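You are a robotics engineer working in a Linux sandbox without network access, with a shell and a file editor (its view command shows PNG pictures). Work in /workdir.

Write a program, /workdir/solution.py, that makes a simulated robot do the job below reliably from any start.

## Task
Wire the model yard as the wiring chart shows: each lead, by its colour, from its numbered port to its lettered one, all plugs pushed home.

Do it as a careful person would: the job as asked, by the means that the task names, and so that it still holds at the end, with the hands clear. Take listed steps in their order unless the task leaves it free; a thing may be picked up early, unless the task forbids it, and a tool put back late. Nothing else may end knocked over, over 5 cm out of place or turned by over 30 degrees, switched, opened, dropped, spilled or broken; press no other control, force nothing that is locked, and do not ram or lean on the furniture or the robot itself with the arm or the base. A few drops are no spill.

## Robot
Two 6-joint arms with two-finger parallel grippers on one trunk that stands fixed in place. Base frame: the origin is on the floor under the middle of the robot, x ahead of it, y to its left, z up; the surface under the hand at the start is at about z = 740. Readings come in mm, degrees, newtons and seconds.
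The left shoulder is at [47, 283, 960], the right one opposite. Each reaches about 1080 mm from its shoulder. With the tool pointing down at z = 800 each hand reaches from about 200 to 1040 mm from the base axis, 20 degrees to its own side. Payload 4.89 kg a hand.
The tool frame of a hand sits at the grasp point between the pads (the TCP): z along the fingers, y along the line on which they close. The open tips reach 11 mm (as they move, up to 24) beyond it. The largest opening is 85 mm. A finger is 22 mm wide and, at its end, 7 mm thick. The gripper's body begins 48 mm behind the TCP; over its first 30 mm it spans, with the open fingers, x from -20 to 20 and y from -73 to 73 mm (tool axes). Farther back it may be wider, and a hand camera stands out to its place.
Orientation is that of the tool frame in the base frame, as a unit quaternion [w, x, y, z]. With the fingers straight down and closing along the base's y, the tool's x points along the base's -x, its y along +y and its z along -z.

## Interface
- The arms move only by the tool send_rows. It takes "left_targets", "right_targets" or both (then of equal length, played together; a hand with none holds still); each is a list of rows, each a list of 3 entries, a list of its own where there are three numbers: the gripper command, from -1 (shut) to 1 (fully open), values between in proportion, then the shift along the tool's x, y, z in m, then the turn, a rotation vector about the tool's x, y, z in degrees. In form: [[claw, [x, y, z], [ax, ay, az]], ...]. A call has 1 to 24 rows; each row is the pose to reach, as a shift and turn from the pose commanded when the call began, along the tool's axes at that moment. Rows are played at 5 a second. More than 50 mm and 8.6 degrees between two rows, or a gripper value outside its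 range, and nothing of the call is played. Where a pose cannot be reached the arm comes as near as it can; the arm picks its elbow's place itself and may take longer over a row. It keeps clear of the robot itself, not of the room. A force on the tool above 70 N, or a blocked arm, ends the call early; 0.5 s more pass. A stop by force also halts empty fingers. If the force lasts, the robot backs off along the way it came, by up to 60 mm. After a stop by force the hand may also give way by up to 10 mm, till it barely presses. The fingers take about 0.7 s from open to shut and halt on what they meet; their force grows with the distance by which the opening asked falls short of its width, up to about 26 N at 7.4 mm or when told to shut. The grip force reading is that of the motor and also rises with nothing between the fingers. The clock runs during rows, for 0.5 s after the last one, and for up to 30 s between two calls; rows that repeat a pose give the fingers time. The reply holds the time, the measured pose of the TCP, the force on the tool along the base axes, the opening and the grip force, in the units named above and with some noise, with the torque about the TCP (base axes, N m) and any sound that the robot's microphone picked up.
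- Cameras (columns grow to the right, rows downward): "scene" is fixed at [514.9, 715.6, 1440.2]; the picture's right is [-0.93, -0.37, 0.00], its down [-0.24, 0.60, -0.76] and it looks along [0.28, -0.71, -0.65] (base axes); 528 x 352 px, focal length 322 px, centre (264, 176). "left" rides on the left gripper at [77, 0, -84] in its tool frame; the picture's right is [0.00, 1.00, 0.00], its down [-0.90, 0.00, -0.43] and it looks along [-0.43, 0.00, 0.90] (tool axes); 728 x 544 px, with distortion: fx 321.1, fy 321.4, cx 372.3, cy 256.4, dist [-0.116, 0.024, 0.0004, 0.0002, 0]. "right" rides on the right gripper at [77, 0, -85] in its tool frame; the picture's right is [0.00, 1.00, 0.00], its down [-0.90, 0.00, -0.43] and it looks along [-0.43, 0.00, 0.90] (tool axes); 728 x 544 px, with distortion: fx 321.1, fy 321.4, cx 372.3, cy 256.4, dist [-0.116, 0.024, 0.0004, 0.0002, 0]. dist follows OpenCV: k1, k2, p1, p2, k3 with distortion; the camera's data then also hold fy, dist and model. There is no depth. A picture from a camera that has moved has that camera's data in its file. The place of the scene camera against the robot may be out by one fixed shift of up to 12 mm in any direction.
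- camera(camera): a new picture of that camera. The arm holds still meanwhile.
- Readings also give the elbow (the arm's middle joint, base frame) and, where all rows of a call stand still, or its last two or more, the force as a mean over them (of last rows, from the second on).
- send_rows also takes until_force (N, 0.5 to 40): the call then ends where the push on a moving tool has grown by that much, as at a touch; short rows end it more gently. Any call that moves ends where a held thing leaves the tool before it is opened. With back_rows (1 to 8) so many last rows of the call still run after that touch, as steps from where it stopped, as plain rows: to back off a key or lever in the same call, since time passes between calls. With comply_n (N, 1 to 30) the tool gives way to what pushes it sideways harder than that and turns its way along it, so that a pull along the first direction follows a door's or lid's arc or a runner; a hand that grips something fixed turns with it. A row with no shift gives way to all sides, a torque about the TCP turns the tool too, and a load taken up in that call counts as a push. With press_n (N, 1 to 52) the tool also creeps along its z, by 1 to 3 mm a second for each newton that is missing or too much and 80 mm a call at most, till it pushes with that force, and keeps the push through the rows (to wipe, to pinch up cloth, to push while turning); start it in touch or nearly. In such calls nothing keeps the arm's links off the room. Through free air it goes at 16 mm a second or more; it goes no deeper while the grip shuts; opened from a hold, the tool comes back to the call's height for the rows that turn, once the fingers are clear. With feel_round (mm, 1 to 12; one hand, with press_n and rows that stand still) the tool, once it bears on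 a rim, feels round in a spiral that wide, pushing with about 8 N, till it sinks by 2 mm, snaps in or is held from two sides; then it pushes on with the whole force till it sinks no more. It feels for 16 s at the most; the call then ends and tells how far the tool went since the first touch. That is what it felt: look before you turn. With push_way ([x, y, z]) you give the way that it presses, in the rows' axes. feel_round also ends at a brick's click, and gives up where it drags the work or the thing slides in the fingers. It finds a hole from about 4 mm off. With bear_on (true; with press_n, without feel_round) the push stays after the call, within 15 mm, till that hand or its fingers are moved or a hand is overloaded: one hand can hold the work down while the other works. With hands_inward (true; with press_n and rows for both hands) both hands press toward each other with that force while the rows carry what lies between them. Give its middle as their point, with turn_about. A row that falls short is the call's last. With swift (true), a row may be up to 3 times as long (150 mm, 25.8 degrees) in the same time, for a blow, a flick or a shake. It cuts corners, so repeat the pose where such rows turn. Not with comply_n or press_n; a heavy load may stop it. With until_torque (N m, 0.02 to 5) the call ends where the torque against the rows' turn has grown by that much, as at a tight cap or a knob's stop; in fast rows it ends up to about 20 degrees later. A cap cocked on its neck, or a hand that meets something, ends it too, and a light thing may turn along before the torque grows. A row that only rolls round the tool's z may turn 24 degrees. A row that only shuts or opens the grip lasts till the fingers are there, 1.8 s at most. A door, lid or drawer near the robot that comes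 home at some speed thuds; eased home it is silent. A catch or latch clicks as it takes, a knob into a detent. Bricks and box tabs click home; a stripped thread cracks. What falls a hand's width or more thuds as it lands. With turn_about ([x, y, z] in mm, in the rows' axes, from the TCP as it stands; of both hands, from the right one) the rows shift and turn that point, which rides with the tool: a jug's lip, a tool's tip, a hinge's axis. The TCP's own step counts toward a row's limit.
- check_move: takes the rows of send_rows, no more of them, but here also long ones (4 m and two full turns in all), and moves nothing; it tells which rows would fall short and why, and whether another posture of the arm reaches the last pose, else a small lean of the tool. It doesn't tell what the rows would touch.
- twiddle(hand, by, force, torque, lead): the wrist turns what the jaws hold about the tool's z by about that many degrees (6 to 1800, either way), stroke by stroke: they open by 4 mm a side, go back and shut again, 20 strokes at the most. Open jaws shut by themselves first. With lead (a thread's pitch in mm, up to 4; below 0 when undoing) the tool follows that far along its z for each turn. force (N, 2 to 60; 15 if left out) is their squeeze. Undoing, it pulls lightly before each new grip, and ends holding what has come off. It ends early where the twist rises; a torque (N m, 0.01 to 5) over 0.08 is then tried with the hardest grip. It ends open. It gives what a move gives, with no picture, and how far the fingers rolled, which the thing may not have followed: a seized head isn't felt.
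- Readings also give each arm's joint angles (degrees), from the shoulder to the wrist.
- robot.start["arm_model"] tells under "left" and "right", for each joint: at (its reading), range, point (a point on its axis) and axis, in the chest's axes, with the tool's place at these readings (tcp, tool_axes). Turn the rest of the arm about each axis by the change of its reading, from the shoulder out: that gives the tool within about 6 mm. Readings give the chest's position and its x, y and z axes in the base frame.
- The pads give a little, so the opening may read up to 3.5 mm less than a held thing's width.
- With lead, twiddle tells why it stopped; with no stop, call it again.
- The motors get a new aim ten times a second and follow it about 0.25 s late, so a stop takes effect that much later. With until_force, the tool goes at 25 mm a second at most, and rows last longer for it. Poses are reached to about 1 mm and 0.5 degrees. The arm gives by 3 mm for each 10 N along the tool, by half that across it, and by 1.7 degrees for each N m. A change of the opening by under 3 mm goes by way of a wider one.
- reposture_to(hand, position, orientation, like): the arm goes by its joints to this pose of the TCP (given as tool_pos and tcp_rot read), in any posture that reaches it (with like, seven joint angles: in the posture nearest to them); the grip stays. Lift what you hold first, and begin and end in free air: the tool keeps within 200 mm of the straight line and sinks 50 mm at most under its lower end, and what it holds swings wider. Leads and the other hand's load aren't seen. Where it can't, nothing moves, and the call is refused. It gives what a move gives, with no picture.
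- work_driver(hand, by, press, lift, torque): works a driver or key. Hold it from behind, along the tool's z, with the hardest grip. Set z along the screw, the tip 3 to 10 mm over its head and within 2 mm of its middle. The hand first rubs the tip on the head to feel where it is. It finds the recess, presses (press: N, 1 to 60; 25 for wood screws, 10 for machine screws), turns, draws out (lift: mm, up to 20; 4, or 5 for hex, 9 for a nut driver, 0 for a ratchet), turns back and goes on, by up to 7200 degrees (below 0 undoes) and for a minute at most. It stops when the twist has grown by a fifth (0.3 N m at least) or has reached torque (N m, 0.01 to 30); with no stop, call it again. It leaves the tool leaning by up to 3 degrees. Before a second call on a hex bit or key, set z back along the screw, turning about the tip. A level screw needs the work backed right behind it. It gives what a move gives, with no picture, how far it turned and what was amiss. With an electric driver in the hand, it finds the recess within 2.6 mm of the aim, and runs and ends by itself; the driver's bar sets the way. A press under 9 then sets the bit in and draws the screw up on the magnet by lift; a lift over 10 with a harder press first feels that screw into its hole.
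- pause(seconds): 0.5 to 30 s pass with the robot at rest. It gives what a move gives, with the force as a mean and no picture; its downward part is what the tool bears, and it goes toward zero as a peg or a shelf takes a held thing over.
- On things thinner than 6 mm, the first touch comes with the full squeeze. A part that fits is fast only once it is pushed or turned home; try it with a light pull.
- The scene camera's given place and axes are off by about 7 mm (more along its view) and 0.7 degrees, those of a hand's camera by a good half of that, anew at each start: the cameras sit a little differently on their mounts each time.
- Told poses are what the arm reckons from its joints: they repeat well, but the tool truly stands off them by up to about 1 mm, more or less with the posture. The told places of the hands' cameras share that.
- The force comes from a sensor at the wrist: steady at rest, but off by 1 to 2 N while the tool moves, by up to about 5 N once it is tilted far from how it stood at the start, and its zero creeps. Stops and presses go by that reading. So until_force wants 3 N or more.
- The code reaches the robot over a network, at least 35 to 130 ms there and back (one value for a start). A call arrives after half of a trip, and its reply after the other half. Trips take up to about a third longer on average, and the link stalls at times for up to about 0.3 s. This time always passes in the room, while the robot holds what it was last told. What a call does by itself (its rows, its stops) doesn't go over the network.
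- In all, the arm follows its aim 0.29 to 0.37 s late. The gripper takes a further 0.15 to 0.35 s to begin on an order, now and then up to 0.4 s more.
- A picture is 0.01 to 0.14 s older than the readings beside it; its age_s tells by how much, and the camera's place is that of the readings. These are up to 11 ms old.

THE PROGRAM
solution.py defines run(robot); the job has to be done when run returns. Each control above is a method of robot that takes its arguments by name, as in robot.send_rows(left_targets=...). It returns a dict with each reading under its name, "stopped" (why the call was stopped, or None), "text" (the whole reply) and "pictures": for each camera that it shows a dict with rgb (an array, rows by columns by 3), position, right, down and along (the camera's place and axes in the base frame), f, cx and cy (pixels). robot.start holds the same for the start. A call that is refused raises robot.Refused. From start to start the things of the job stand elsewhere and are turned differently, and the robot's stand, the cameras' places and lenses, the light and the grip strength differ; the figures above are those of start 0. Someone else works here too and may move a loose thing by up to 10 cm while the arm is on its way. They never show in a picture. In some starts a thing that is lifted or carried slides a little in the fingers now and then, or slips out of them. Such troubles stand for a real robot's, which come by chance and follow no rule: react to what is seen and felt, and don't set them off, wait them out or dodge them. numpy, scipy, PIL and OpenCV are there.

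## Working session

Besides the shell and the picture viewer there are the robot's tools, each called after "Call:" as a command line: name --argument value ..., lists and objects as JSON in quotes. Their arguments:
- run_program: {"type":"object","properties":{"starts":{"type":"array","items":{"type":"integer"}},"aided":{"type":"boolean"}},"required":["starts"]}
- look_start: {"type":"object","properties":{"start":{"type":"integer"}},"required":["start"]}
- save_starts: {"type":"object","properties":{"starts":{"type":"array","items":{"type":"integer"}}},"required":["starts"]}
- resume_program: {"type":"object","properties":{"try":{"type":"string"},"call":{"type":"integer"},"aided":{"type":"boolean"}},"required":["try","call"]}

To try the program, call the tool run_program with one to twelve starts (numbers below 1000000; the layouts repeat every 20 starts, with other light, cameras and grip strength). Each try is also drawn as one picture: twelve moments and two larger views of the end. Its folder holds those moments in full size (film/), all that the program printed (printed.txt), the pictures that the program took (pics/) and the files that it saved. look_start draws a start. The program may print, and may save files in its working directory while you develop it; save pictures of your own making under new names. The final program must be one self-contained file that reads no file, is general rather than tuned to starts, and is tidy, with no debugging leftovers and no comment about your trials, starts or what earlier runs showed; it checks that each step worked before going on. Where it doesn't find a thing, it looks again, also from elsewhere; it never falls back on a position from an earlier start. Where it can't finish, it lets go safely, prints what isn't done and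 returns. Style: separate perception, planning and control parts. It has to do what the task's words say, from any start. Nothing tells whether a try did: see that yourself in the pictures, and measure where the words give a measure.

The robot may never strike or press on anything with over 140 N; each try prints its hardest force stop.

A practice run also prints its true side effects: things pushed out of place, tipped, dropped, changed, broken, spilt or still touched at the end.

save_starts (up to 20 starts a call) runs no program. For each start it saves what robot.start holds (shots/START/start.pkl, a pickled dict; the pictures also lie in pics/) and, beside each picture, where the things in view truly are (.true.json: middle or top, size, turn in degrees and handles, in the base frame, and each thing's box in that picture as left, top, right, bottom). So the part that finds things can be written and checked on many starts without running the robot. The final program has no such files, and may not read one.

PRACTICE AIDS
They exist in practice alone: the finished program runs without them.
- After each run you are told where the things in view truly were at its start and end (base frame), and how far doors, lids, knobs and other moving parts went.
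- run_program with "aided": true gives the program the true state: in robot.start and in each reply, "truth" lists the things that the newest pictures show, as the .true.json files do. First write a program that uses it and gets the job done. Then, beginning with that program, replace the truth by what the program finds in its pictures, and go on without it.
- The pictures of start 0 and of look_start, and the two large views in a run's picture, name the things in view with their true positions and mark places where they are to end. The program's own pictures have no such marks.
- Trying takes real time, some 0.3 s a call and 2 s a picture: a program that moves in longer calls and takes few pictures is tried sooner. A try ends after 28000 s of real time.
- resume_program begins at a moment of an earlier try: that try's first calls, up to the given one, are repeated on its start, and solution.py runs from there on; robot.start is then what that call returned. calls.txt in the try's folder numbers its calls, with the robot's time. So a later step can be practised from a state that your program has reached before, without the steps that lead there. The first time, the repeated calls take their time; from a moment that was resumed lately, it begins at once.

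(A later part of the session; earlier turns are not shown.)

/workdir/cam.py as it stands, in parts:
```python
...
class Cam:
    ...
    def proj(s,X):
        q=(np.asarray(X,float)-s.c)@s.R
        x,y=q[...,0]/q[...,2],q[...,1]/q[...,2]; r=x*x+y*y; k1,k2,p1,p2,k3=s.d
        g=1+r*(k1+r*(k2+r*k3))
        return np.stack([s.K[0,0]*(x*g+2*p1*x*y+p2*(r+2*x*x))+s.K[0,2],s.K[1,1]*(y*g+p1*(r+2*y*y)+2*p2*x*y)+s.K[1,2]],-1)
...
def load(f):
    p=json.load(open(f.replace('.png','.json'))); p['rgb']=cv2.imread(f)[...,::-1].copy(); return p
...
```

```bash
cd /workdir; cat > t_ring.py <<'E'
from cam import *
import pickle,time
from scipy import ndimage as ndi
np.set_printoptions(precision=1,suppress=True,linewidth=170)
def sample(C,img,X):
    uv=C.proj(X).astype('f4')
    return cv2.remap(img,uv[...,0],uv[...,1],cv2.INTER_LINEAR,borderMode=cv2.BORDER_CONSTANT,borderValue=0)
def ring_map(C,xs,ys,z=770):
    g=np.log(cv2.GaussianBlur(C.rgb.astype('f4').mean(2),(0,0),.5)+20)
    X=np.stack(np.broadcast_arrays(xs[:,None],ys[None],float(z)),-1)
    uv=C.proj(X).astype('f4'); du=(C.proj(X+[0,1,0])-uv).astype('f4'); dv=(C.proj(X+[0,0,1])-uv).astype('f4')
    def at(a,b):
        q=uv+np.float32(a)*du+np.float32(b)*dv
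        return cv2.remap(g,q,None,cv2.INTER_LINEAR,borderMode=cv2.BORDER_REPLICATE)
    an=np.arange(10)*np.pi/5
    ring=np.array([at(5*np.cos(a),5*np.sin(a)) for a in an]); out=np.array([at(9.5*np.cos(a),9.5*np.sin(a)) for a in an])
    s=np.minimum((ring-out).min(0),2*(ring.min(0)-at(0,0)))
    return s
for i in range(20):
    st=pickle.load(open(f'shots/{i}/start.pkl','rb'))
    xs=np.arange(600,1050,1.);ys=np.arange(-500,500,1.)
    for c in('right','left'):
        t=time.time();C=Cam(st['pictures'][c]); s=ring_map(C,xs,ys)
        pk=np.argwhere((s==ndi.maximum_filter(s,15))&(s>.1))
        pk=pk[np.argsort(pk[:,1])]
        print(i,c,[(int(xs[a]),int(ys[b]),round(float(s[a,b]),1)) for a,b in pk])
print(time.time()-t)
E
python3 t_ring.py
```

```text
0 right [(788, -266, 0.9), (788, -226, 1.0), (788, -186, 0.9), (789, -105, 0.9), (789, -69, 0.7), (811, -63, 0.2), (822, -58, 0.1), (790, -33, 0.7), (813, -24, 0.3), (791, 111, 0.6), (792, 185, 0.6), (791, 223, 0.4), (792, 264, 0.5), (814, 293, 0.1), (792, 304, 0.4), (824, 307, 0.2)]
0 left [(790, -278, 0.3), (791, -238, 0.4), (791, -197, 0.4), (791, -113, 0.4), (812, -93, 0.1), (792, -78, 0.5), (793, 70, 0.6), (794, 106, 0.7), (794, 180, 0.8), (794, 221, 0.9), (794, 262, 0.6), (878, 289, 0.3), (795, 303, 0.8), (820, 307, 0.3)]
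1 right [(741, -271, 0.3), (741, -231, 0.3), (741, -190, 0.4), (741, -106, 0.3), (741, -69, 0.3), (741, 40, 0.2), (741, 78, 0.2), (741, 114, 0.1)]
1 left [(742, -290, 0.3), (741, -247, 0.4), (741, -205, 0.4), (742, -123, 0.4), (759, -103, 0.1), (742, -86, 0.5), (992, 18, 0.1), (818, 21, 0.2), (742, 24, 0.6), (992, 26, 0.1), (742, 61, 0.6), (993, 66, 0.2), (993, 74, 0.1), (993, 82, 0.1), (743, 97, 0.7), (938, 110, 0.3), (939, 134, 0.1), (743, 170, 0.8), (743, 211, 0.7), (743, 251, 0.8), (937, 272, 0.1), (820, 282, 0.1), (936, 288, 0.2), (743, 292, 0.6), (764, 298, 0.3), (937, 305, 0.1), (936, 329, 0.2)]
2 right [(893, -378, 0.8), (892, -338, 0.7), (892, -298, 0.7), (914, -291, 0.1), (891, -107, 0.6), (890, -72, 0.5), (890, -36, 0.4), (890, 0, 0.4), (889, 71, 0.3), (889, 111, 0.3), (889, 151, 0.3), (910, 182, 0.1), (919, 197, 0.1)]
2 left [(887, -361, 0.8), (888, -323, 0.7), (888, -283, 0.8), (890, -23, 0.9), (890, 13, 0.9), (891, 84, 1.1), (891, 124, 1.0), (892, 164, 1.1), (929, 168, 0.1), (892, 204, 1.1), (926, 210, 0.4)]
3 right [(902, -324, 0.9), (901, -283, 0.8), (900, -242, 0.8), (899, -158, 0.8), (899, -120, 0.9), (923, -112, 0.3), (934, -107, 0.2), (898, -84, 0.8), (895, 136, 0.5), (894, 176, 0.6), (893, 216, 0.5), (927, 256, 0.2), (893, 257, 0.5), (923, 295, 0.3)]
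3 left [(893, -328, 0.5), (892, -286, 0.5), (892, -245, 0.5), (893, -53, 0.5), (893, -16, 0.6), (893, 21, 0.6), (893, 58, 0.6), (893, 131, 0.7), (893, 172, 0.7), (893, 213, 0.7), (928, 220, 0.1), (893, 254, 0.7), (926, 263, 0.3)]
4 right [(843, -316, 0.4), (843, -275, 0.4), (843, -234, 0.4), (844, -150, 0.4), (844, -113, 0.4), (844, -77, 0.3), (845, 72, 0.2), (845, 145, 0.2), (845, 186, 0.2), (845, 228, 0.1)]
4 left [(848, -258, 0.2), (849, -26, 0.4), (849, 12, 0.4), (849, 49, 0.5), (849, 123, 0.5), (849, 164, 0.4), (850, 205, 0.5), (850, 246, 0.5), (876, 251, 0.1)]
5 right [(844, -269, 0.9), (843, -229, 0.9), (843, -189, 1.1), (867, -189, 0.1), (842, -107, 0.7), (841, -71, 0.8), (866, -64, 0.2), (841, -34, 0.7), (866, -25, 0.2), (838, 181, 0.5), (837, 220, 0.6), (838, 262, 0.5), (836, 299, 0.4), (872, 302, 0.2), (867, 339, 0.2)]
5 left [(850, -298, 0.2), (850, -256, 0.2), (849, -213, 0.3), (848, -128, 0.4), (871, -113, 0.2), (847, -89, 0.4), (871, -73, 0.1), (847, -52, 0.4), (845, 97, 0.6), (844, 171, 0.7), (844, 212, 0.6), (843, 253, 0.7), (842, 294, 0.6), (873, 298, 0.4)]
6 right [(788, -377, 0.8), (787, -338, 0.6), (787, -297, 0.7), (785, -110, 0.5), (785, -74, 0.5), (784, -40, 0.4), (784, -3, 0.4), (783, 66, 0.4), (782, 104, 0.4), (783, 147, 0.3), (807, 184, 0.1)]
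6 left [(792, -377, 0.2), (792, -336, 0.2), (793, -297, 0.3), (793, -213, 0.4), (794, -67, 0.5), (874, -67, 0.3), (794, -31, 0.4), (795, 5, 0.4), (795, 78, 0.6), (796, 118, 0.5), (796, 159, 0.6), (796, 199, 0.5), (818, 208, 0.2)]
7 right [(939, -291, 0.1), (745, -224, 0.3), (745, -184, 0.4), (745, -143, 0.4), (745, -60, 0.3), (745, -24, 0.2), (745, 13, 0.3), (744, 48, 0.2), (745, 86, 0.2), (744, 121, 0.1)]
7 left [(732, -173, 0.2), (732, -134, 0.2), (733, -53, 0.3), (733, -17, 0.3), (733, 19, 0.3), (734, 54, 0.3), (915, 77, 0.1), (734, 91, 0.4), (802, 91, 0.2), (917, 108, 0.1), (734, 127, 0.3), (917, 148, 0.1), (970, 153, 0.1), (735, 162, 0.4), (916, 195, 0.1), (942, 219, 0.1), (735, 234, 0.5), (735, 274, 0.4), (918, 314, 0.1), (736, 315, 0.4), (736, 355, 0.5), (753, 362, 0.3)]
8 right [(794, -273, 0.8), (793, -231, 0.8), (814, -191, 0.1), (793, -191, 0.9), (793, -107, 0.6), (793, -71, 0.8), (814, -65, 0.3), (823, -60, 0.1), (793, -34, 0.7), (815, -26, 0.2), (792, 112, 0.5), (792, 185, 0.5), (792, 226, 0.5), (791, 265, 0.5), (821, 306, 0.2), (792, 308, 0.4), (818, 345, 0.2)]
8 left [(797, -281, 0.5), (798, -242, 0.6), (798, -201, 0.6), (798, -117, 0.7), (829, -108, 0.2), (820, -100, 0.2), (798, -80, 0.8), (886, 24, 0.3), (798, 67, 1.0), (798, 104, 0.9), (798, 178, 1.2), (798, 219, 1.1), (798, 260, 1.1), (798, 300, 1.2), (826, 309, 0.4)]
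9 right [(838, -322, 0.7), (838, -282, 0.7), (838, -242, 0.7), (838, -160, 0.6), (838, -124, 0.5), (838, 56, 0.4), (839, 129, 0.3), (838, 167, 0.3), (838, 207, 0.2), (838, 247, 0.2), (870, 250, 0.2)]
9 left [(845, -326, 0.3), (844, -284, 0.4), (844, -245, 0.4), (844, -164, 0.4), (870, -155, 0.1), (862, -147, 0.2), (843, -126, 0.4), (862, -109, 0.1), (842, -89, 0.5), (841, 54, 0.6), (840, 127, 0.7), (840, 167, 0.6), (839, 207, 0.8), (920, 233, 0.2), (839, 247, 0.6), (862, 250, 0.3)]
10 right [(739, -370, 0.4), (739, -329, 0.3), (739, -289, 0.3), (739, -208, 0.2), (739, -172, 0.2), (740, -97, 0.2), (740, -61, 0.2), (740, -25, 0.1)]
10 left [(740, -319, 0.2), (953, -303, 0.1), (740, -281, 0.2), (740, -200, 0.4), (739, -163, 0.3), (740, -129, 0.4), (739, -92, 0.4), (739, -21, 0.6), (739, 14, 0.4), (738, 86, 0.4), (738, 126, 0.5), (738, 167, 0.5), (738, 207, 0.5), (757, 214, 0.3)]
11 right [(840, -319, 1.0), (840, -280, 1.0), (840, -240, 1.0), (875, -229, 0.1), (840, -16, 0.6), (839, 18, 0.5), (839, 54, 0.4), (839, 125, 0.4), (839, 165, 0.3), (839, 204, 0.4)]
11 left [(841, -323, 0.3), (841, -282, 0.4), (841, -242, 0.5), (841, -160, 0.5), (868, -154, 0.1), (860, -145, 0.1), (840, -122, 0.4), (841, -88, 0.6), (841, -52, 0.6), (840, -15, 0.6), (840, 129, 0.9), (840, 168, 1.0), (866, 206, 0.1), (840, 208, 0.8), (923, 230, 0.1), (839, 247, 0.9), (864, 249, 0.4)]
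12 right [(973, -301, 0.1), (974, -293, 0.1), (788, -219, 0.9), (788, -179, 0.9), (807, -179, 0.1), (857, -139, 0.2), (788, -139, 0.6), (977, -99, 0.1), (976, -83, 0.1), (789, -57, 0.6), (789, -21, 0.6), (803, -12, 0.2), (789, 14, 0.4), (790, 52, 0.4), (790, 88, 0.4), (790, 123, 0.4), (791, 161, 0.4), (791, 232, 0.4), (791, 272, 0.2), (791, 310, 0.2), (805, 341, 0.1), (811, 355, 0.2)]
12 left [(791, -224, 0.2), (792, -146, 0.2), (792, -62, 0.3), (791, -23, 0.3), (792, 11, 0.3), (792, 48, 0.4), (792, 122, 0.5), (792, 159, 0.5), (792, 233, 0.5), (792, 275, 0.5), (792, 316, 0.5), (994, 320, 0.1), (792, 357, 0.6), (813, 367, 0.2)]
13 right [(796, -269, 0.8), (796, -227, 0.9), (796, -187, 1.0), (998, -122, 0.2), (797, -103, 0.8), (797, -66, 0.7), (815, -58, 0.1), (797, 81, 0.6), (797, 118, 0.5), (798, 192, 0.5), (798, 233, 0.5), (799, 276, 0.3), (825, 312, 0.1), (799, 317, 0.3), (822, 352, 0.2)]
13 left [(785, -267, 0.2), (785, -228, 0.1), (784, -186, 0.3), (785, -106, 0.3), (784, 40, 0.5), (785, 75, 0.4), (785, 111, 0.5), (784, 184, 0.5), (784, 224, 0.5), (785, 265, 0.5), (785, 305, 0.5), (806, 312, 0.3)]
14 right [(837, -219, 0.5), (837, -180, 0.5), (837, -140, 0.4), (836, -59, 0.4), (835, 47, 0.3), (835, 83, 0.2), (835, 118, 0.3), (834, 152, 0.2), (834, 224, 0.1), (856, 343, 0.1)]
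14 left [(840, -230, 0.3), (839, -188, 0.5), (839, -147, 0.5), (839, -65, 0.6), (921, 79, 0.4), (839, 80, 0.7), (839, 116, 0.8), (839, 152, 0.9), (839, 224, 0.8), (839, 264, 0.8), (839, 304, 1.0), (866, 311, 0.3), (922, 339, 0.2), (839, 343, 0.9), (864, 353, 0.4)]
15 right [(893, -217, 0.6), (893, -177, 0.7), (892, -53, 0.5), (891, -18, 0.4), (910, -1, 0.2), (891, 19, 0.4), (891, 56, 0.4), (890, 91, 0.3), (890, 127, 0.3), (890, 164, 0.3), (889, 236, 0.2)]
15 left [(892, -146, 0.4), (893, -66, 0.4), (911, -56, 0.2), (893, -29, 0.5), (893, 8, 0.6), (893, 44, 0.7), (973, 55, 0.1), (893, 81, 0.6), (893, 117, 0.6), (894, 152, 0.7), (894, 226, 0.7), (894, 266, 1.0), (894, 307, 1.1), (917, 345, 0.5), (894, 348, 1.1)]
16 right [(743, -320, 0.3), (743, -279, 0.3), (743, -238, 0.2), (743, -154, 0.3), (742, -119, 0.1), (742, -82, 0.1)]
16 left [(746, 214, 0.2), (757, 254, 0.3), (746, 255, 0.1)]
17 right [(782, -272, 0.6), (782, -233, 0.7), (782, -194, 0.6), (783, -113, 0.5), (783, -79, 0.5), (784, 62, 0.4), (784, 96, 0.4), (785, 167, 0.2), (785, 206, 0.2), (785, 244, 0.2), (786, 285, 0.2)]
17 left [(782, -271, 0.1), (781, -229, 0.3), (781, -189, 0.3), (781, -108, 0.4), (799, -86, 0.1), (781, -73, 0.4), (781, 34, 0.6), (857, 34, 0.2), (781, 69, 0.5), (781, 105, 0.6), (781, 175, 0.7), (781, 215, 0.6), (781, 254, 0.6), (806, 261, 0.1), (781, 294, 0.5), (802, 301, 0.3)]
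18 right [(973, -325, 0.1), (793, -220, 0.2), (793, -180, 0.2), (793, -141, 0.2), (793, -59, 0.3), (793, -24, 0.2), (793, 11, 0.2)]
18 left [(794, -219, 0.5), (794, -180, 0.3), (794, -139, 0.4), (794, -57, 0.5), (794, -22, 0.5), (812, -7, 0.2), (794, 15, 0.6), (794, 51, 0.6), (794, 87, 0.7), (794, 123, 0.7), (794, 159, 0.7), (794, 232, 1.0), (794, 273, 1.0), (995, 298, 0.2), (794, 313, 0.9), (995, 315, 0.2), (874, 341, 0.1), (794, 353, 0.9), (994, 356, 0.2), (816, 358, 0.5)]
19 right [(936, -276, 0.2), (936, -243, 0.2), (742, -221, 0.4), (935, -210, 0.1), (742, -180, 0.5), (817, -154, 0.1), (816, -144, 0.2), (742, -140, 0.4), (938, -138, 0.1), (743, -55, 0.4), (993, -30, 0.1), (743, -18, 0.5), (743, 19, 0.4), (743, 56, 0.4), (743, 93, 0.2), (744, 132, 0.3), (744, 169, 0.2), (744, 243, 0.2), (745, 328, 0.2)]
19 left [(744, -187, 0.1), (744, -147, 0.2), (743, -62, 0.1), (756, -41, 0.2), (743, -26, 0.2), (743, 11, 0.2), (743, 47, 0.3), (809, 83, 0.1), (743, 84, 0.5), (743, 120, 0.5), (743, 157, 0.3), (742, 231, 0.5), (742, 272, 0.4), (742, 313, 0.4), (754, 316, 0.1), (741, 353, 0.3), (757, 360, 0.3)]
0.18426036834716797
```

```bash
mkdir -p /workdir/src; cd /workdir/src; cat > a_common.py <<'E'
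"""Wires a model yard as its wall chart shows.

Lengths are in mm and angles in degrees, in the robot's base frame.
The file has four parts: perception, planning, control, and the job that joins them.
"""
from dataclasses import dataclass, field

import cv2
import numpy as np
from scipy import ndimage
from scipy.optimize import least_squares, linear_sum_assignment
from scipy.spatial.transform import Rotation

UP = np.array([0.0, 0.0, 1.0])
TABLE_Z = 740.0

# The row of ports: each one's distance to the left of the middle of the control panel.
PORTS = {"A": 300, "B": 260, "C": 220, "D": 180,
         "1": 108, "2": 72, "3": 36, "4": 0, "5": -36, "6": -72, "7": -108,
         "E": -188, "F": -228, "G": -268}
PORT_HEIGHT = 30.0
RING_RADII = (2.8, 7.2)


def unit(v):
    return np.asarray(v, float) / np.linalg.norm(v)


def wrap(angle):
    return (angle + 180.0) % 360.0 - 180.0


def turn(axes, *angles):
    return Rotation.from_euler(axes, angles if len(angles) > 1 else angles[0], degrees=True).as_matrix()


def heading(yaw):
    return np.array([np.cos(np.radians(yaw)), np.sin(np.radians(yaw)), 0.0])


def tool_rotation(yaw=0.0, lean=0.0, roll=0.0):
    """Fingers down, their tips leaning towards the heading yaw; the camera is on the other side."""
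    return turn("ZXY", yaw, roll, -lean) @ np.diag([-1.0, 1.0, -1.0])


E
cat > b_camera.py <<'E'
# ======================================================================================
# Perception
# ======================================================================================

class View:
    """A picture with its camera. mount corrects the told camera pose (shift, rotation vector)."""

    def __init__(self, picture, mount=np.zeros(6)):
        self.picture = picture
        self.rgb = picture["rgb"]
        u, _, vt = np.linalg.svd(np.array([picture[k] for k in ("right", "down", "along")], float).T)
        told = u @ vt
        self.centre = np.asarray(picture["position"], float) + told @ mount[:3]
        self.axes = told @ Rotation.from_rotvec(mount[3:], degrees=True).as_matrix()
        self.matrix = np.array([[picture["f"], 0, picture["cx"]],
                                [0, picture.get("fy", picture["f"]), picture["cy"]], [0, 0, 1.0]])
        self.dist = np.asarray(picture.get("dist", np.zeros(5)), float)

    def project(self, points):
        q = (np.asarray(points, float) - self.centre) @ self.axes
        depth = np.maximum(q[..., 2], 1e-3)
        x, y = q[..., 0] / depth, q[..., 1] / depth
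        r2 = np.minimum(x * x + y * y, 4.0)
        k1, k2, p1, p2, k3 = self.dist
        gain = 1 + r2 * (k1 + r2 * (k2 + r2 * k3))
        u = x * gain + 2 * p1 * x * y + p2 * (r2 + 2 * x * x)
        v = y * gain + p1 * (r2 + 2 * y * y) + 2 * p2 * x * y
        return np.stack([self.matrix[0, 0] * u + self.matrix[0, 2],
                         self.matrix[1, 1] * v + self.matrix[1, 2]], -1)

    def rays(self, pixels):
        flat = np.asarray(pixels, float).reshape(-1, 1, 2)
        criteria = (cv2.TERM_CRITERIA_COUNT, 20, 0)
        xy = cv2.undistortPointsIter(flat, self.matrix, self.dist, None, None, criteria).reshape(-1, 2)
        return np.c_[xy, np.ones(len(xy))] @ self.axes.T

    def on_plane(self, pixels, origin, normal):
        rays = self.rays(pixels)
        return self.centre + rays * ((origin - self.centre) @ normal / (rays @ normal))[:, None]

    def sample(self, image, points):
        """Values of an image that is aligned with the picture at a 2-D array of points."""
        return sample_pixels(image, self.project(points))

    def grey(self):
        return self.rgb.astype(np.float32).mean(2)


def sample_pixels(image, pixels):
    pixels = np.clip(pixels, -10, 5000).astype(np.float32)
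    return cv2.remap(image, pixels, None, cv2.INTER_LINEAR, borderMode=cv2.BORDER_CONSTANT)


def plane_grid(origin, row_axis, rows, column_axis, columns):
    return origin + np.multiply.outer(rows, row_axis)[:, None] + np.multiply.outer(columns, column_axis)[None]


E
cat > c_ports.py <<'E'
# ---- the ports ------------------------------------------------------------------------

@dataclass
class Row:
    """The common face of the three boxes: origin at the middle port, yaw the way in."""
    origin: np.ndarray
    yaw: float

    @property
    def inward(self):
        return heading(self.yaw)

    @property
    def left(self):
        return heading(self.yaw + 90)

    @property
    def table(self):
        return self.origin[2] - PORT_HEIGHT

    def point(self, out, along, height=0.0):
        """The point so far out from the face, to the left of the middle and above the table."""
        return self.origin - out * self.inward + along * self.left + (height - PORT_HEIGHT) * UP

    def port(self, name):
        return self.point(0, PORTS[name], PORT_HEIGHT)

    def out(self, points):
        return (self.origin - points) @ self.inward

    def along(self, points):
        return (points - self.origin) @ self.left


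def ring_evidence(view, xs, ys):
    """How much each place at the height of the ports looks like a light ring round a hole."""
    image = np.log(cv2.GaussianBlur(view.grey(), (0, 0), 0.5) + 20)
    grid = plane_grid((TABLE_Z + PORT_HEIGHT) * UP, heading(0), xs, heading(90), ys)
    middle = view.project(grid)
    sideways, upward = view.project(grid + heading(90)) - middle, view.project(grid + UP) - middle

    def circle(radius):
        return np.array([sample_pixels(image, middle + radius * (np.cos(a) * sideways + np.sin(a) * upward))
                         for a in np.arange(10) * np.pi / 5])

    ring = circle(np.mean(RING_RADII))
    contrast = np.minimum((ring - circle(RING_RADII[1] + 2.5)).min(0),
                          2 * (ring.min(0) - sample_pixels(image, middle)))
    return np.clip(contrast / 0.25, 0, 1)


def find_row(views):
    """The rough place of the row of ports, or None if too few rings are seen."""
    xs, ys = np.arange(560.0, 1060.0), np.arange(-560.0, 580.0)
    evidence = np.max([ring_evidence(view, xs, ys) for view in views], axis=0)
    evidence = cv2.GaussianBlur(cv2.dilate(evidence, np.ones((15, 15))), (0, 0), 2.5)
    best_score, best = 0.0, None
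    for yaw in np.arange(-15, 15.1, 0.75):
        total = sum(ndimage.shift(evidence, -np.round(offset * heading(yaw + 90)[:2]), order=0)
                    for offset in PORTS.values())
        i, j = np.unravel_index(total.argmax(), total.shape)
        if total[i, j] > best_score:
            best_score, best = total[i, j], Row(np.array([xs[i], ys[j], TABLE_Z + PORT_HEIGHT]), yaw)
    return best if best_score > 8.5 else None


def ring_pixel(view, row, guess, reach):
    """The pixel of the middle of the ring within reach of the guess; None if it isn't seen whole."""
    step, half = 0.4, RING_RADII[1] + 3
    count = int(half / step)
    radius = np.hypot(*np.mgrid[-count:count + 1, -count:count + 1]) * step
    template = ((radius > RING_RADII[0]) & (radius < RING_RADII[1])).astype(np.float32)
    template = cv2.GaussianBlur(template, (0, 0), 0.6 / step)
    span = np.arange(-count - int(reach / step), count + int(reach / step) + 1) * step
    patch = view.sample(view.grey(), plane_grid(guess, UP, span, row.left, span))
    score = cv2.matchTemplate(patch, template, cv2.TM_CCOEFF_NORMED)
    i, j = np.unravel_index(score.argmax(), score.shape)
    if score[i, j] < 0.85 or not (0 < i < len(score) - 1 and 0 < j < len(score) - 1):
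        return None

    def peak(a, b, c):
        return 0.5 * (a - c) / (a - 2 * b + c)

    rise = span[i + count] + step * peak(*score[i - 1:i + 2, j])
    shift = span[j + count] + step * peak(*score[i, j - 1:j + 2])
    return view.project(guess + rise * UP + shift * row.left)


def calibrate(pictures, row):
    """Fits a hand camera's mount and the row to the rings in pictures from several sides.

    Returns the mount, the row and the misfit in pixels.
    """
    start = np.r_[np.zeros(6), row.origin, row.yaw]
    spread = np.r_[[5.0] * 3, [1.0] * 3, [30.0] * 3, 10.0]
    values, misfit = start, np.inf
    for reach in (13, 4):
        row = Row(values[6:9], values[9])
        seen = []
        for picture in pictures:
            view = View(picture, values[:6])
            found = {name: ring_pixel(view, row, row.port(name), reach) for name in PORTS
                     if unit(row.port(name) - view.centre) @ row.inward > 0.45}
            found = {name: pixel for name, pixel in found.items() if pixel is not None}
            if found:
                seen.append((picture, list(found), np.array(list(found.values()))))
        if len(seen) < 4:
            return values[:6], row, np.inf

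        def errors(v):
            fitted = Row(v[6:9], v[9])
            return np.concatenate([(View(picture, v[:6]).project([fitted.port(n) for n in names]) - pixels).ravel()
                                   for picture, names, pixels in seen])

        values = least_squares(lambda v: np.r_[errors(v) / 0.4, (v - start) / spread], values, loss="soft_l1").x
        misfit = 1.48 * np.median(np.abs(errors(values)))
    return values[:6], Row(values[6:9], values[9]), misfit


E
cat > m_control.py <<'E'
# ======================================================================================
# Control
# ======================================================================================

class Arm:
    """One arm with its gripper and camera. Moves are given as poses in the base frame."""
    ROWS_PER_CALL = 24
    FULL_OPENING = 85.0

    def __init__(self, robot, side):
        self.robot, self.side = robot, side
        self.sign = 1 if side == "left" else -1
        self.reply = robot.start
        self.opening = self.FULL_OPENING
        self.mount = np.zeros(6)
        self.row = None
        self.aim = (self.position, self.rotation)

    def reading(self, name):
        return np.asarray(self.reply[f"{self.side}_{name}"], float)

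    @property
    def position(self):
        return self.reading("tool_pos")

    @property
    def rotation(self):
        return Rotation.from_quat(np.roll(self.reading("tcp_rot"), -1)).as_matrix()

    @property
    def force(self):
        return self.reading("ft_force")

    @property
    def width(self):
        return float(self.reading("width"))

    def look(self):
        return View(self.robot.camera(camera=self.side)["pictures"][self.side], self.mount)

    def pause(self, seconds=0.5):
        self.reply = self.robot.pause(seconds=seconds)

    def play(self, poses, **options):
        """Plays poses as rows. Returns False if a call was stopped."""
        claw = float(np.clip(2 * self.opening / self.FULL_OPENING - 1, -1, 1))
        for first in range(0, len(poses), self.ROWS_PER_CALL):
            chunk = poses[first:first + self.ROWS_PER_CALL]
            origin, axes = self.aim
            rows = [[claw, (axes.T @ (p - origin) / 1000).tolist(),
                     Rotation.from_matrix(axes.T @ r).as_rotvec(degrees=True).tolist()] for p, r in chunk]
            self.reply = self.robot.send_rows(**{f"{self.side}_targets": rows}, **options)
            self.aim = chunk[-1]
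            if self.reply["stopped"]:
                self.aim = (self.position, self.rotation)
                return False
        return True

    def follow(self, stations, speed=220.0, rest=0, **options):
        """Goes through (position, rotation) stations, slowing at the end; rest adds rows at a standstill."""
        poses, (position, rotation) = [], self.aim
        for goal, goal_rotation in stations:
            goal = position if goal is None else np.asarray(goal, float)
            goal_rotation = rotation if goal_rotation is None else goal_rotation
            twist = Rotation.from_matrix(rotation.T @ goal_rotation).as_rotvec()
            count = int(max(np.linalg.norm(goal - position) / (speed / 5), np.linalg.norm(twist) / np.radians(8))) + 1
            shares = list(np.arange(1, count + 1) / count)
            if len(poses) + count > 1 and goal is not position and stations[-1][0] is not None:
                shares.insert(-1, 1 - 0.25 / count)
            poses += [(position + s * (goal - position), rotation @ Rotation.from_rotvec(s * twist).as_matrix())
                      for s in shares]
            position, rotation = goal, goal_rotation
        return self.play(poses + poses[-1:] * rest, **options)

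    def move(self, position=None, rotation=None, **options):
        return self.follow([(position, rotation)], **options)

    def grip(self, opening):
        self.opening = opening
        return self.play([self.aim] * 3)


E
cat > ../e2.py <<'E'
import pickle,time
def show(a,tag=''):
    l=a.reply;h=a.side
    print(tag,h,'t',l['t'],l[h+'_tool_pos'],'aim',a.aim[0].round(1),'F',l[h+'_ft_force'],'M',l[h+'_moment'],'w',l[h+'_width'],l['stopped'],[x for x in l['text'].split('\n') if 'sound' in x or 'heard' in x],flush=True)
def aim_camera(target,distance,yaw,lean,roll):
    R=tool_rotation(yaw,lean,roll)
    d=R@unit([-0.35,0,0.94])
    return target-d*distance-R@np.array([77,0,-84.]),R
def survey(robot):
    arms={s:Arm(robot,s) for s in('left','right')}
    row=find_row([View(robot.start['pictures'][s]) for s in arms]); print(row)
    for a in arms.values(): a.move([450,a.sign*400,1020],tool_rotation())
    for a in arms.values():
        pics=[]
        for along,dist,yaw,lean,roll in [(130,300,0,15,0),(130,250,-40,28,0),(160,230,0,30,20),(150,250,35,28,0),(100,230,0,30,-20),(60,250,0,42,0)]:
            p,R=aim_camera(row.point(0,a.sign*along,30),dist,a.sign*yaw,lean,a.sign*roll)
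            a.move(p,R,rest=2); show(a); pics.append(a.look().picture)
        a.mount,a.row,mis=calibrate(pics,row); print(a.side,a.mount.round(2),a.row,mis)
        if a.side=='right':
            a.move(row.point(150,0,260),tool_rotation(0,70),rest=2); a.look()
        for out,al in((170,260),(170,30)):
            a.move(row.point(out,a.sign*al,230),tool_rotation(0,0),rest=2); a.look()
        a.move([450,a.sign*400,1020],tool_rotation())
    return arms
def run(robot):
    survey(robot)
E
cd ..; cat src/[a-m]_*.py e2.py > solution.py; python3 -c "
from solution import *
import pickle,time
for i in range(20):
    st=pickle.load(open(f'shots/{i}/start.pkl','rb'));t=time.time()
    print(i,find_row([View(st['pictures'][s]) for s in ('left','right')]),time.time()-t)
"
```

```text
0 Row(origin=array([791.,   1., 770.]), yaw=np.float64(-0.75)) 2.7394258975982666
1 Row(origin=array([742., -10., 770.]), yaw=np.float64(0.0)) 2.627329111099243
2 Row(origin=array([ 890., -103.,  770.]), yaw=np.float64(0.0)) 2.646782398223877
3 Row(origin=array([895., -51., 770.]), yaw=np.float64(0.75)) 2.654550790786743
4 Row(origin=array([846., -52., 770.]), yaw=np.float64(-0.75)) 2.2577617168426514
5 Row(origin=array([843.,  -4., 770.]), yaw=np.float64(0.0)) 2.1841068267822266
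6 Row(origin=array([ 790., -105.,  770.]), yaw=np.float64(-0.75)) 2.1524555683135986
7 Row(origin=array([738.,  50., 770.]), yaw=np.float64(0.75)) 2.285543918609619
8 Row(origin=array([795.,  -2., 770.]), yaw=np.float64(-0.75)) 2.4215707778930664
9 Row(origin=array([841., -54., 770.]), yaw=np.float64(0.75)) 2.3341352939605713
10 Row(origin=array([739., -97., 770.]), yaw=np.float64(0.0)) 2.3016176223754883
11 Row(origin=array([840., -52., 770.]), yaw=np.float64(0.0)) 2.441254138946533
12 Row(origin=array([790.,  52., 770.]), yaw=np.float64(0.0)) 2.4068381786346436
13 Row(origin=array([790.,   3., 770.]), yaw=np.float64(1.5)) 2.5567586421966553
14 Row(origin=array([837.,  45., 770.]), yaw=np.float64(0.0)) 2.615760564804077
15 Row(origin=array([893.,  47., 770.]), yaw=np.float64(0.0)) 2.4392244815826416
16 None 2.4104061126708984
17 Row(origin=array([781.,  -4., 770.]), yaw=np.float64(0.0)) 2.404090404510498
18 Row(origin=array([794.,  51., 770.]), yaw=np.float64(0.0)) 2.463139295578003
19 Row(origin=array([742.,  51., 770.]), yaw=np.float64(0.0)) 2.418012857437134
```

```bash
cd /workdir; python3 - <<'E'
s=open('e2.py').read()
s=s.replace("""    row=find_row([View(robot.start['pictures'][s]) for s in arms]); print(row)
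    for a in arms.values(): a.move([450,a.sign*400,1020],tool_rotation())
""","""    for a in arms.values(): a.move([500,a.sign*230,1000],tool_rotation(0,15),rest=1)
    row=find_row([a.look() for a in arms.values()]); print(row)
    arms['right'].move([450,-400,1020],tool_rotation())
""")
open('e2.py','w').write(s)
E
cat src/[a-m]_*.py e2.py > solution.py
```

```text
(no output)
```

Call:
run_program --starts '[0,7,15,10]' --aided true

```text
start 0: the program ran to its end; ended at 59 s after 41 calls; force stops 0; side effects: none; picture: runs/003_start0/film.png
truly, at the start (base frame, mm): red lead middle [543.0, -116.0, 743.0]; red plug middle [662.0, -69.0, 747.0], turned -81.0 degrees; red plug middle [671.0, -123.0, 747.0], turned -81.0 degrees; blue lead middle [563.0, 377.0, 743.0]; blue plug middle [691.0, 380.0, 747.0], turned -101.0 degrees; blue plug middle [681.0, 327.0, 747.0], turned -101.0 degrees; yellow lead middle [587.0, -269.0, 744.0]; yellow plug middle [709.0, -310.0, 747.0], turned -121.0 degrees; yellow plug middle [681.0, -356.0, 747.0], turned -121.0 degrees; green lead middle [622.0, 173.0, 743.0]; green plug middle [747.0, 147.0, 747.0], turned -114.0 degrees; green plug middle [725.0, 97.0, 747.0], turned -114.0 degrees; white lead middle [576.0, -280.0, 744.0]; white plug middle [679.0, -200.0, 747.0], turned -69.0 degrees; white plug middle [699.0, -253.0, 747.0], turned -67.0 degrees; purple lead middle [626.0, 282.0, 743.0]
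truly, at the end (base frame, mm): red lead middle [543.0, -116.0, 743.0]; red plug middle [662.0, -69.0, 747.0], turned -81.0 degrees; red plug middle [671.0, -123.0, 747.0], turned -81.0 degrees; blue lead middle [563.0, 377.0, 743.0]; blue plug middle [691.0, 380.0, 747.0], turned -101.0 degrees; blue plug middle [681.0, 327.0, 747.0], turned -101.0 degrees; yellow lead middle [587.0, -269.0, 744.0]; yellow plug middle [709.0, -310.0, 747.0], turned -121.0 degrees; yellow plug middle [681.0, -356.0, 747.0], turned -121.0 degrees; green lead middle [622.0, 173.0, 743.0]; green plug middle [747.0, 147.0, 747.0], turned -114.0 degrees; green plug middle [725.0, 97.0, 747.0], turned -114.0 degrees; white lead middle [576.0, -280.0, 744.0]; white plug middle [679.0, -200.0, 747.0], turned -69.0 degrees; white plug middle [699.0, -253.0, 747.0], turned -67.0 degrees; purple lead middle [626.0, 282.0, 743.0]
Row(origin=array([792.,   0., 770.]), yaw=np.float64(-0.75))
 left t 10.4 [715.7, 129.6, 953.3] aim [715.9 130.  953.3] F [-0.1, -0.7, -0.1] M [0.1, 0.0, 0.04] w 85.2 None []
 left t 13.0 [732.8, 180.9, 898.2] aim [732.7 181.1 897.9] F [0.2, -1.3, -0.5] M [0.12, 0.02, 0.11] w 85.2 None []
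 left t 15.6 [725.6, 122.0, 875.3] aim [725.5 121.6 875.5] F [0.5, -1.6, 0.3] M [0.15, 0.15, 0.16] w 85.2 None []
 left t 18.2 [728.5, 104.5, 897.7] aim [728.8 104.3 897.9] F [0.4, -1.1, 0.3] M [0.13, 0.12, 0.08] w 85.2 None []
 left t 20.7 [724.8, 138.2, 875.5] aim [724.7 138.4 875.5] F [0.2, -1.8, 0.2] M [0.18, 0.06, 0.14] w 85.2 None []
 left t 22.7 [684.1, 60.4, 875.1] aim [684.6  60.  874.8] F [0.6, -1.4, -0.5] M [0.16, 0.08, 0.16] w 85.2 None []
left [0. 0. 0. 0. 0. 0.] Row(origin=array([792.,   0., 770.]), yaw=np.float64(-0.75)) inf
 right t 34.6 [712.7, -129.7, 953.1] aim [ 712.5 -130.   953.3] F [-0.5, -1.2, 0.1] M [0.15, -0.04, 0.04] w 85.2 None []
 right t 37.2 [729.4, -181.4, 898.2] aim [ 729.3 -181.1  897.9] F [-1.3, -0.5, -0.1] M [0.08, -0.12, -0.04] w 85.2 None []
 right t 39.8 [721.3, -121.8, 875.9] aim [ 721.3 -121.6  875.5] F [-0.1, -1.1, 0.6] M [0.14, 0.04, 0.07] w 85.2 None []
 right t 42.5 [724.7, -104.6, 897.8] aim [ 724.8 -104.3  897.9] F [-0.9, -0.7, -0.1] M [0.06, -0.12, 0.05] w 85.2 None []
 right t 44.9 [722.0, -138.2, 875.8] aim [ 722.1 -138.4  875.5] F [-0.9, -1.1, -0.8] M [0.16, -0.13, 0.03] w 85.2 None []
 right t 46.9 [683.0, -59.8, 874.9] aim [683.  -60.  874.8] F [-0.8, -1.7, -1.3] M [0.17, -0.17, 0.16] w 85.2 None []
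right [-3.24  1.51 -4.    0.02 -0.1  -0.15] Row(origin=array([789.63324128,  -1.11713367, 773.93011512]), yaw=np.float64(-0.07213131186835764)) 0.269311442079574

start 7: the program ran to its end; ended at 58 s after 41 calls; force stops 0; side effects: none; picture: runs/003_start7/film.png
truly, at the start (base frame, mm): red lead middle [469.0, 47.0, 743.0]; red plug middle [596.0, 35.0, 747.0], turned -95.0 degrees; red plug middle [584.0, 0.0, 747.0], turned -106.0 degrees; blue lead middle [479.0, 437.0, 743.0]; blue plug middle [605.0, 407.0, 747.0], turned -119.0 degrees; blue plug middle [579.0, 360.0, 747.0], turned -119.0 degrees; yellow lead middle [639.0, -247.0, 743.0]; yellow plug middle [760.0, -289.0, 747.0], turned -121.0 degrees; yellow plug middle [733.0, -335.0, 747.0], turned -121.0 degrees; green lead middle [566.0, 117.0, 743.0]; green plug middle [680.0, 179.0, 747.0], turned -73.0 degrees; green plug middle [694.0, 127.0, 747.0], turned -74.0 degrees; white lead middle [513.0, -183.0, 743.0]; white plug middle [624.0, -118.0, 747.0], turned -70.0 degrees; white plug middle [640.0, -169.0, 747.0], turned -70.0 degrees; purple lead middle [532.0, 272.0, 743.0]
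truly, at the end (base frame, mm): red lead middle [469.0, 47.0, 743.0]; red plug middle [596.0, 35.0, 747.0], turned -95.0 degrees; red plug middle [584.0, 0.0, 747.0], turned -106.0 degrees; blue lead middle [479.0, 437.0, 743.0]; blue plug middle [605.0, 407.0, 747.0], turned -119.0 degrees; blue plug middle [579.0, 360.0, 747.0], turned -119.0 degrees; yellow lead middle [639.0, -247.0, 743.0]; yellow plug middle [760.0, -289.0, 747.0], turned -121.0 degrees; yellow plug middle [733.0, -335.0, 747.0], turned -121.0 degrees; green lead middle [566.0, 117.0, 743.0]; green plug middle [680.0, 179.0, 747.0], turned -73.0 degrees; green plug middle [694.0, 127.0, 747.0], turned -74.0 degrees; white lead middle [513.0, -183.0, 743.0]; white plug middle [624.0, -118.0, 747.0], turned -70.0 degrees; white plug middle [640.0, -169.0, 747.0], turned -70.0 degrees; purple lead middle [532.0, 272.0, 743.0]
Row(origin=array([735.,  54., 770.]), yaw=np.float64(-0.75))
 left t 9.8 [659.2, 184.2, 953.3] aim [658.9 184.  953.3] F [0.2, -0.7, -0.2] M [0.08, 0.01, 0.03] w 85.1 None []
 left t 12.3 [675.8, 235.6, 897.4] aim [675.7 235.1 897.9] F [1.5, -0.6, 0.3] M [0.1, 0.17, 0.02] w 85.1 None []
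 left t 14.8 [668.7, 175.1, 876.1] aim [668.5 175.6 875.5] F [1.1, 0.3, 0.8] M [-0.1, 0.25, 0.01] w 85.1 None []
 left t 17.4 [672.1, 158.6, 897.8] aim [671.8 158.3 897.9] F [0.2, -0.5, 0.3] M [0.01, 0.09, 0.0] w 85.1 None []
 left t 19.7 [667.6, 192.2, 875.8] aim [667.7 192.4 875.5] F [1.9, -1.0, 1.0] M [0.17, 0.25, 0.03] w 85.1 None []
 left t 21.7 [627.3, 113.8, 875.0] aim [627.6 114.  874.8] F [2.1, -1.3, -0.2] M [0.12, 0.23, 0.13] w 85.1 None []
left [-1.81 -0.34  2.05 -0.81 -0.25 -0.19] Row(origin=array([740.31601924,  50.67457901, 773.03185073]), yaw=np.float64(-0.14378687545399854)) 0.18578223780354108
 right t 33.7 [655.4, -75.6, 953.8] aim [655.5 -76.  953.3] F [-0.7, 1.7, 0.4] M [-0.21, -0.09, -0.06] w 85.1 None []
 right t 36.3 [672.0, -127.5, 898.5] aim [ 672.3 -127.1  897.9] F [-1.6, 2.3, 1.4] M [-0.3, -0.14, -0.12] w 85.1 None []
 right t 38.8 [664.2, -67.8, 876.0] aim [664.3 -67.6 875.5] F [-0.4, 2.4, 1.1] M [-0.17, 0.0, -0.14] w 85.1 None []
 right t 41.4 [667.9, -50.4, 898.6] aim [667.8 -50.3 897.9] F [-0.1, 2.0, 0.9] M [-0.17, 0.04, -0.08] w 85.1 None []
 right t 43.7 [664.9, -84.4, 876.4] aim [665.1 -84.4 875.5] F [-2.0, 3.3, 1.4] M [-0.42, -0.16, -0.24] w 85.1 None []
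 right t 45.6 [626.4, -6.0, 875.2] aim [626.   -6.  874.8] F [-1.3, 3.5, 1.8] M [-0.32, 0.01, -0.28] w 85.1 None []
right [2.83 1.59 2.52 0.44 0.34 0.11] Row(origin=array([740.08129267,  49.88890397, 774.38924208]), yaw=np.float64(-0.08554380933626955)) 0.23432927159507244

start 15: the program ran to its end; ended at 65 s after 41 calls; force stops 0; side effects: none; picture: runs/003_start15/film.png
truly, at the start (base frame, mm): red lead middle [667.0, -110.0, 743.0]; red plug middle [779.0, -44.0, 747.0], turned -70.0 degrees; red plug middle [793.0, -97.0, 747.0], turned -74.0 degrees; blue lead middle [633.0, 335.0, 743.0]; blue plug middle [742.0, 401.0, 747.0], turned -71.0 degrees; blue plug middle [760.0, 350.0, 747.0], turned -71.0 degrees; yellow lead middle [799.0, -374.0, 743.0]; yellow plug middle [889.0, -282.0, 747.0], turned -56.0 degrees; yellow plug middle [919.0, -327.0, 747.0], turned -56.0 degrees; green lead middle [678.0, 178.0, 743.0]; green plug middle [805.0, 194.0, 747.0], turned -95.0 degrees; green plug middle [801.0, 141.0, 747.0], turned -95.0 degrees; white lead middle [630.0, -210.0, 743.0]; white plug middle [743.0, -161.0, 747.0], turned -75.0 degrees; white plug middle [761.0, -202.0, 747.0], turned -85.0 degrees; purple lead middle [692.0, 264.0, 743.0]
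truly, at the end (base frame, mm): red lead middle [667.0, -110.0, 743.0]; red plug middle [779.0, -44.0, 747.0], turned -70.0 degrees; red plug middle [793.0, -97.0, 747.0], turned -74.0 degrees; blue lead middle [633.0, 335.0, 743.0]; blue plug middle [742.0, 401.0, 747.0], turned -71.0 degrees; blue plug middle [760.0, 350.0, 747.0], turned -71.0 degrees; yellow lead middle [799.0, -374.0, 743.0]; yellow plug middle [889.0, -282.0, 747.0], turned -56.0 degrees; yellow plug middle [919.0, -327.0, 747.0], turned -56.0 degrees; green lead middle [678.0, 178.0, 743.0]; green plug middle [805.0, 194.0, 747.0], turned -95.0 degrees; green plug middle [801.0, 141.0, 747.0], turned -95.0 degrees; white lead middle [630.0, -210.0, 743.0]; white plug middle [743.0, -161.0, 747.0], turned -75.0 degrees; white plug middle [761.0, -202.0, 747.0], turned -85.0 degrees; purple lead middle [692.0, 264.0, 743.0]
Row(origin=array([896.,  49., 770.]), yaw=np.float64(0.0))
 left t 12.2 [818.3, 178.8, 953.0] aim [818.2 179.  953.3] F [-0.6, 0.9, 1.0] M [-0.14, -0.03, -0.05] w 85.1 None []
 left t 14.9 [834.9, 230.0, 898.3] aim [835.  230.2 897.9] F [-1.8, 0.8, 0.4] M [-0.09, -0.18, 0.04] w 85.1 None []
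 left t 17.6 [827.3, 169.7, 875.2] aim [827.4 170.6 875.5] F [0.7, 1.8, 2.6] M [-0.34, 0.28, -0.14] w 85.1 None []
 left t 20.4 [830.9, 153.0, 898.0] aim [830.8 153.3 897.9] F [-0.1, 1.6, 1.9] M [-0.29, 0.11, -0.14] w 85.1 None []
 left t 22.9 [827.4, 187.0, 876.2] aim [827.4 187.4 875.5] F [-1.3, 1.7, 1.4] M [-0.14, -0.02, -0.05] w 85.1 None []
 left t 25.1 [788.0, 108.6, 875.4] aim [787.8 109.  874.8] F [-0.2, 2.7, 2.4] M [-0.31, 0.26, -0.27] w 85.1 None []
left [ 2.51 -0.3   1.6   0.05 -0.21 -0.05] Row(origin=array([890.07055811,  50.06289994, 773.02081844]), yaw=np.float64(-0.12003961831700252)) 0.13222746092445903
 right t 38.7 [818.3, -81.0, 953.4] aim [818.2 -81.  953.3] F [-0.6, -0.2, 1.0] M [0.02, -0.06, 0.0] w 85.1 None []
 right t 41.4 [835.6, -132.6, 898.0] aim [ 835.  -132.2  897.9] F [-0.8, -1.3, 1.4] M [0.07, -0.04, 0.01] w 85.1 None []
 right t 44.1 [827.5, -72.7, 875.6] aim [827.4 -72.6 875.5] F [-0.2, -0.9, 0.9] M [0.16, 0.06, 0.1] w 85.1 None []
 right t 46.9 [831.4, -55.0, 898.1] aim [830.8 -55.3 897.9] F [-0.1, -0.5, -0.1] M [0.07, -0.01, 0.05] w 85.1 None []
 right t 49.4 [828.0, -89.6, 876.1] aim [827.4 -89.4 875.5] F [-1.0, -1.0, 1.2] M [0.03, -0.04, 0.02] w 85.1 None []
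 right t 51.6 [787.8, -10.8, 874.9] aim [787.8 -11.  874.8] F [-0.5, -1.5, 0.9] M [0.15, 0.02, 0.13] w 85.1 None []
right [-0.53 -0.86  1.68  0.08  0.07  0.44] Row(origin=array([890.19059133,  50.43162613, 773.10596309]), yaw=np.float64(-0.00834556472840107)) 0.34618050388586025

start 10: the program ran to its end; ended at 59 s after 41 calls; force stops 0; side effects: none; picture: runs/003_start10/film.png
truly, at the start (base frame, mm): red lead middle [492.0, -237.0, 744.0]; red plug middle [597.0, -189.0, 747.0], turned -89.0 degrees; red plug middle [631.0, -238.0, 747.0], turned -85.0 degrees; blue lead middle [443.0, 209.0, 743.0]; blue plug middle [565.0, 246.0, 747.0], turned -85.0 degrees; blue plug middle [570.0, 192.0, 747.0], turned -85.0 degrees; yellow lead middle [524.0, -452.0, 743.0]; yellow plug middle [631.0, -381.0, 747.0], turned -68.0 degrees; yellow plug middle [651.0, -431.0, 747.0], turned -68.0 degrees; green lead middle [493.0, 45.0, 743.0]; green plug middle [620.0, 25.0, 747.0], turned -111.0 degrees; green plug middle [601.0, -26.0, 747.0], turned -111.0 degrees; white lead middle [492.0, -273.0, 743.0]; white plug middle [620.0, -284.0, 747.0], turned -99.0 degrees; white plug middle [606.0, -331.0, 747.0], turned -106.0 degrees; purple lead middle [556.0, 140.0, 743.0]
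truly, at the end (base frame, mm): red lead middle [492.0, -237.0, 744.0]; red plug middle [597.0, -189.0, 747.0], turned -89.0 degrees; red plug middle [631.0, -238.0, 747.0], turned -85.0 degrees; blue lead middle [443.0, 209.0, 743.0]; blue plug middle [565.0, 246.0, 747.0], turned -85.0 degrees; blue plug middle [570.0, 192.0, 747.0], turned -85.0 degrees; yellow lead middle [524.0, -452.0, 743.0]; yellow plug middle [631.0, -381.0, 747.0], turned -68.0 degrees; yellow plug middle [651.0, -431.0, 747.0], turned -68.0 degrees; green lead middle [493.0, 45.0, 743.0]; green plug middle [620.0, 25.0, 747.0], turned -111.0 degrees; green plug middle [601.0, -26.0, 747.0], turned -111.0 degrees; white lead middle [492.0, -273.0, 743.0]; white plug middle [620.0, -284.0, 747.0], turned -99.0 degrees; white plug middle [606.0, -331.0, 747.0], turned -106.0 degrees; purple lead middle [556.0, 140.0, 743.0]
Row(origin=array([741., -97., 770.]), yaw=np.float64(0.0))
 left t 11.0 [662.9, 32.6, 952.8] aim [663.2  33.  953.3] F [0.0, -0.5, 0.8] M [0.05, 0.05, 0.03] w 85.1 None []
 left t 13.6 [679.9, 84.3, 898.4] aim [680.   84.2 897.9] F [0.7, -0.3, 1.8] M [0.07, 0.16, 0.0] w 85.1 None []
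 left t 16.2 [672.6, 25.1, 875.7] aim [672.4  24.6 875.5] F [-0.6, -0.9, 0.8] M [0.09, 0.02, 0.05] w 85.1 None []
 left t 18.8 [675.8, 7.2, 897.9] aim [675.8   7.3 897.9] F [-0.8, -1.1, 0.3] M [0.13, -0.06, 0.02] w 85.1 None []
 left t 21.2 [672.4, 41.6, 875.6] aim [672.4  41.4 875.5] F [0.5, -0.5, 2.1] M [0.1, 0.21, 0.03] w 85.1 None []
 left t 23.2 [633.2, -36.7, 874.4] aim [632.8 -37.  874.8] F [-0.5, -1.6, 1.9] M [0.16, 0.15, 0.16] w 85.1 None []
left [-1.76 -1.12 -3.03 -0.3  -0.67  0.61] Row(origin=array([ 737.41313177, -100.487487  ,  772.63699849]), yaw=np.float64(-0.3478531923048866)) 0.17400928061354817
 right t 35.7 [663.5, -227.0, 953.0] aim [ 663.2 -227.   953.3] F [0.7, 1.0, -0.3] M [-0.17, 0.08, -0.06] w 85.1 None []
 right t 38.3 [679.3, -278.1, 897.9] aim [ 680.  -278.2  897.9] F [2.1, 0.9, 0.7] M [-0.16, 0.31, 0.01] w 85.1 None []
 right t 40.9 [672.7, -218.8, 875.7] aim [ 672.4 -218.6  875.5] F [1.1, 2.3, 0.0] M [-0.29, 0.14, -0.22] w 85.1 None []
 right t 43.5 [675.7, -201.4, 898.0] aim [ 675.8 -201.3  897.9] F [0.9, 2.0, -0.5] M [-0.3, 0.12, -0.17] w 85.1 None []
 right t 45.9 [672.1, -235.0, 875.8] aim [ 672.4 -235.4  875.5] F [2.5, 1.7, 0.4] M [-0.26, 0.34, -0.04] w 85.1 None []
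 right t 47.9 [632.0, -156.7, 875.3] aim [ 632.8 -157.   874.8] F [2.5, 2.2, 0.4] M [-0.27, 0.33, -0.26] w 85.1 None []
right [-1.83  4.16  1.13  0.14  0.11 -0.09] Row(origin=array([ 740.89132211, -101.48520012,  773.70597283]), yaw=np.float64(-0.08227852007517546)) 0.2220230164732328
```

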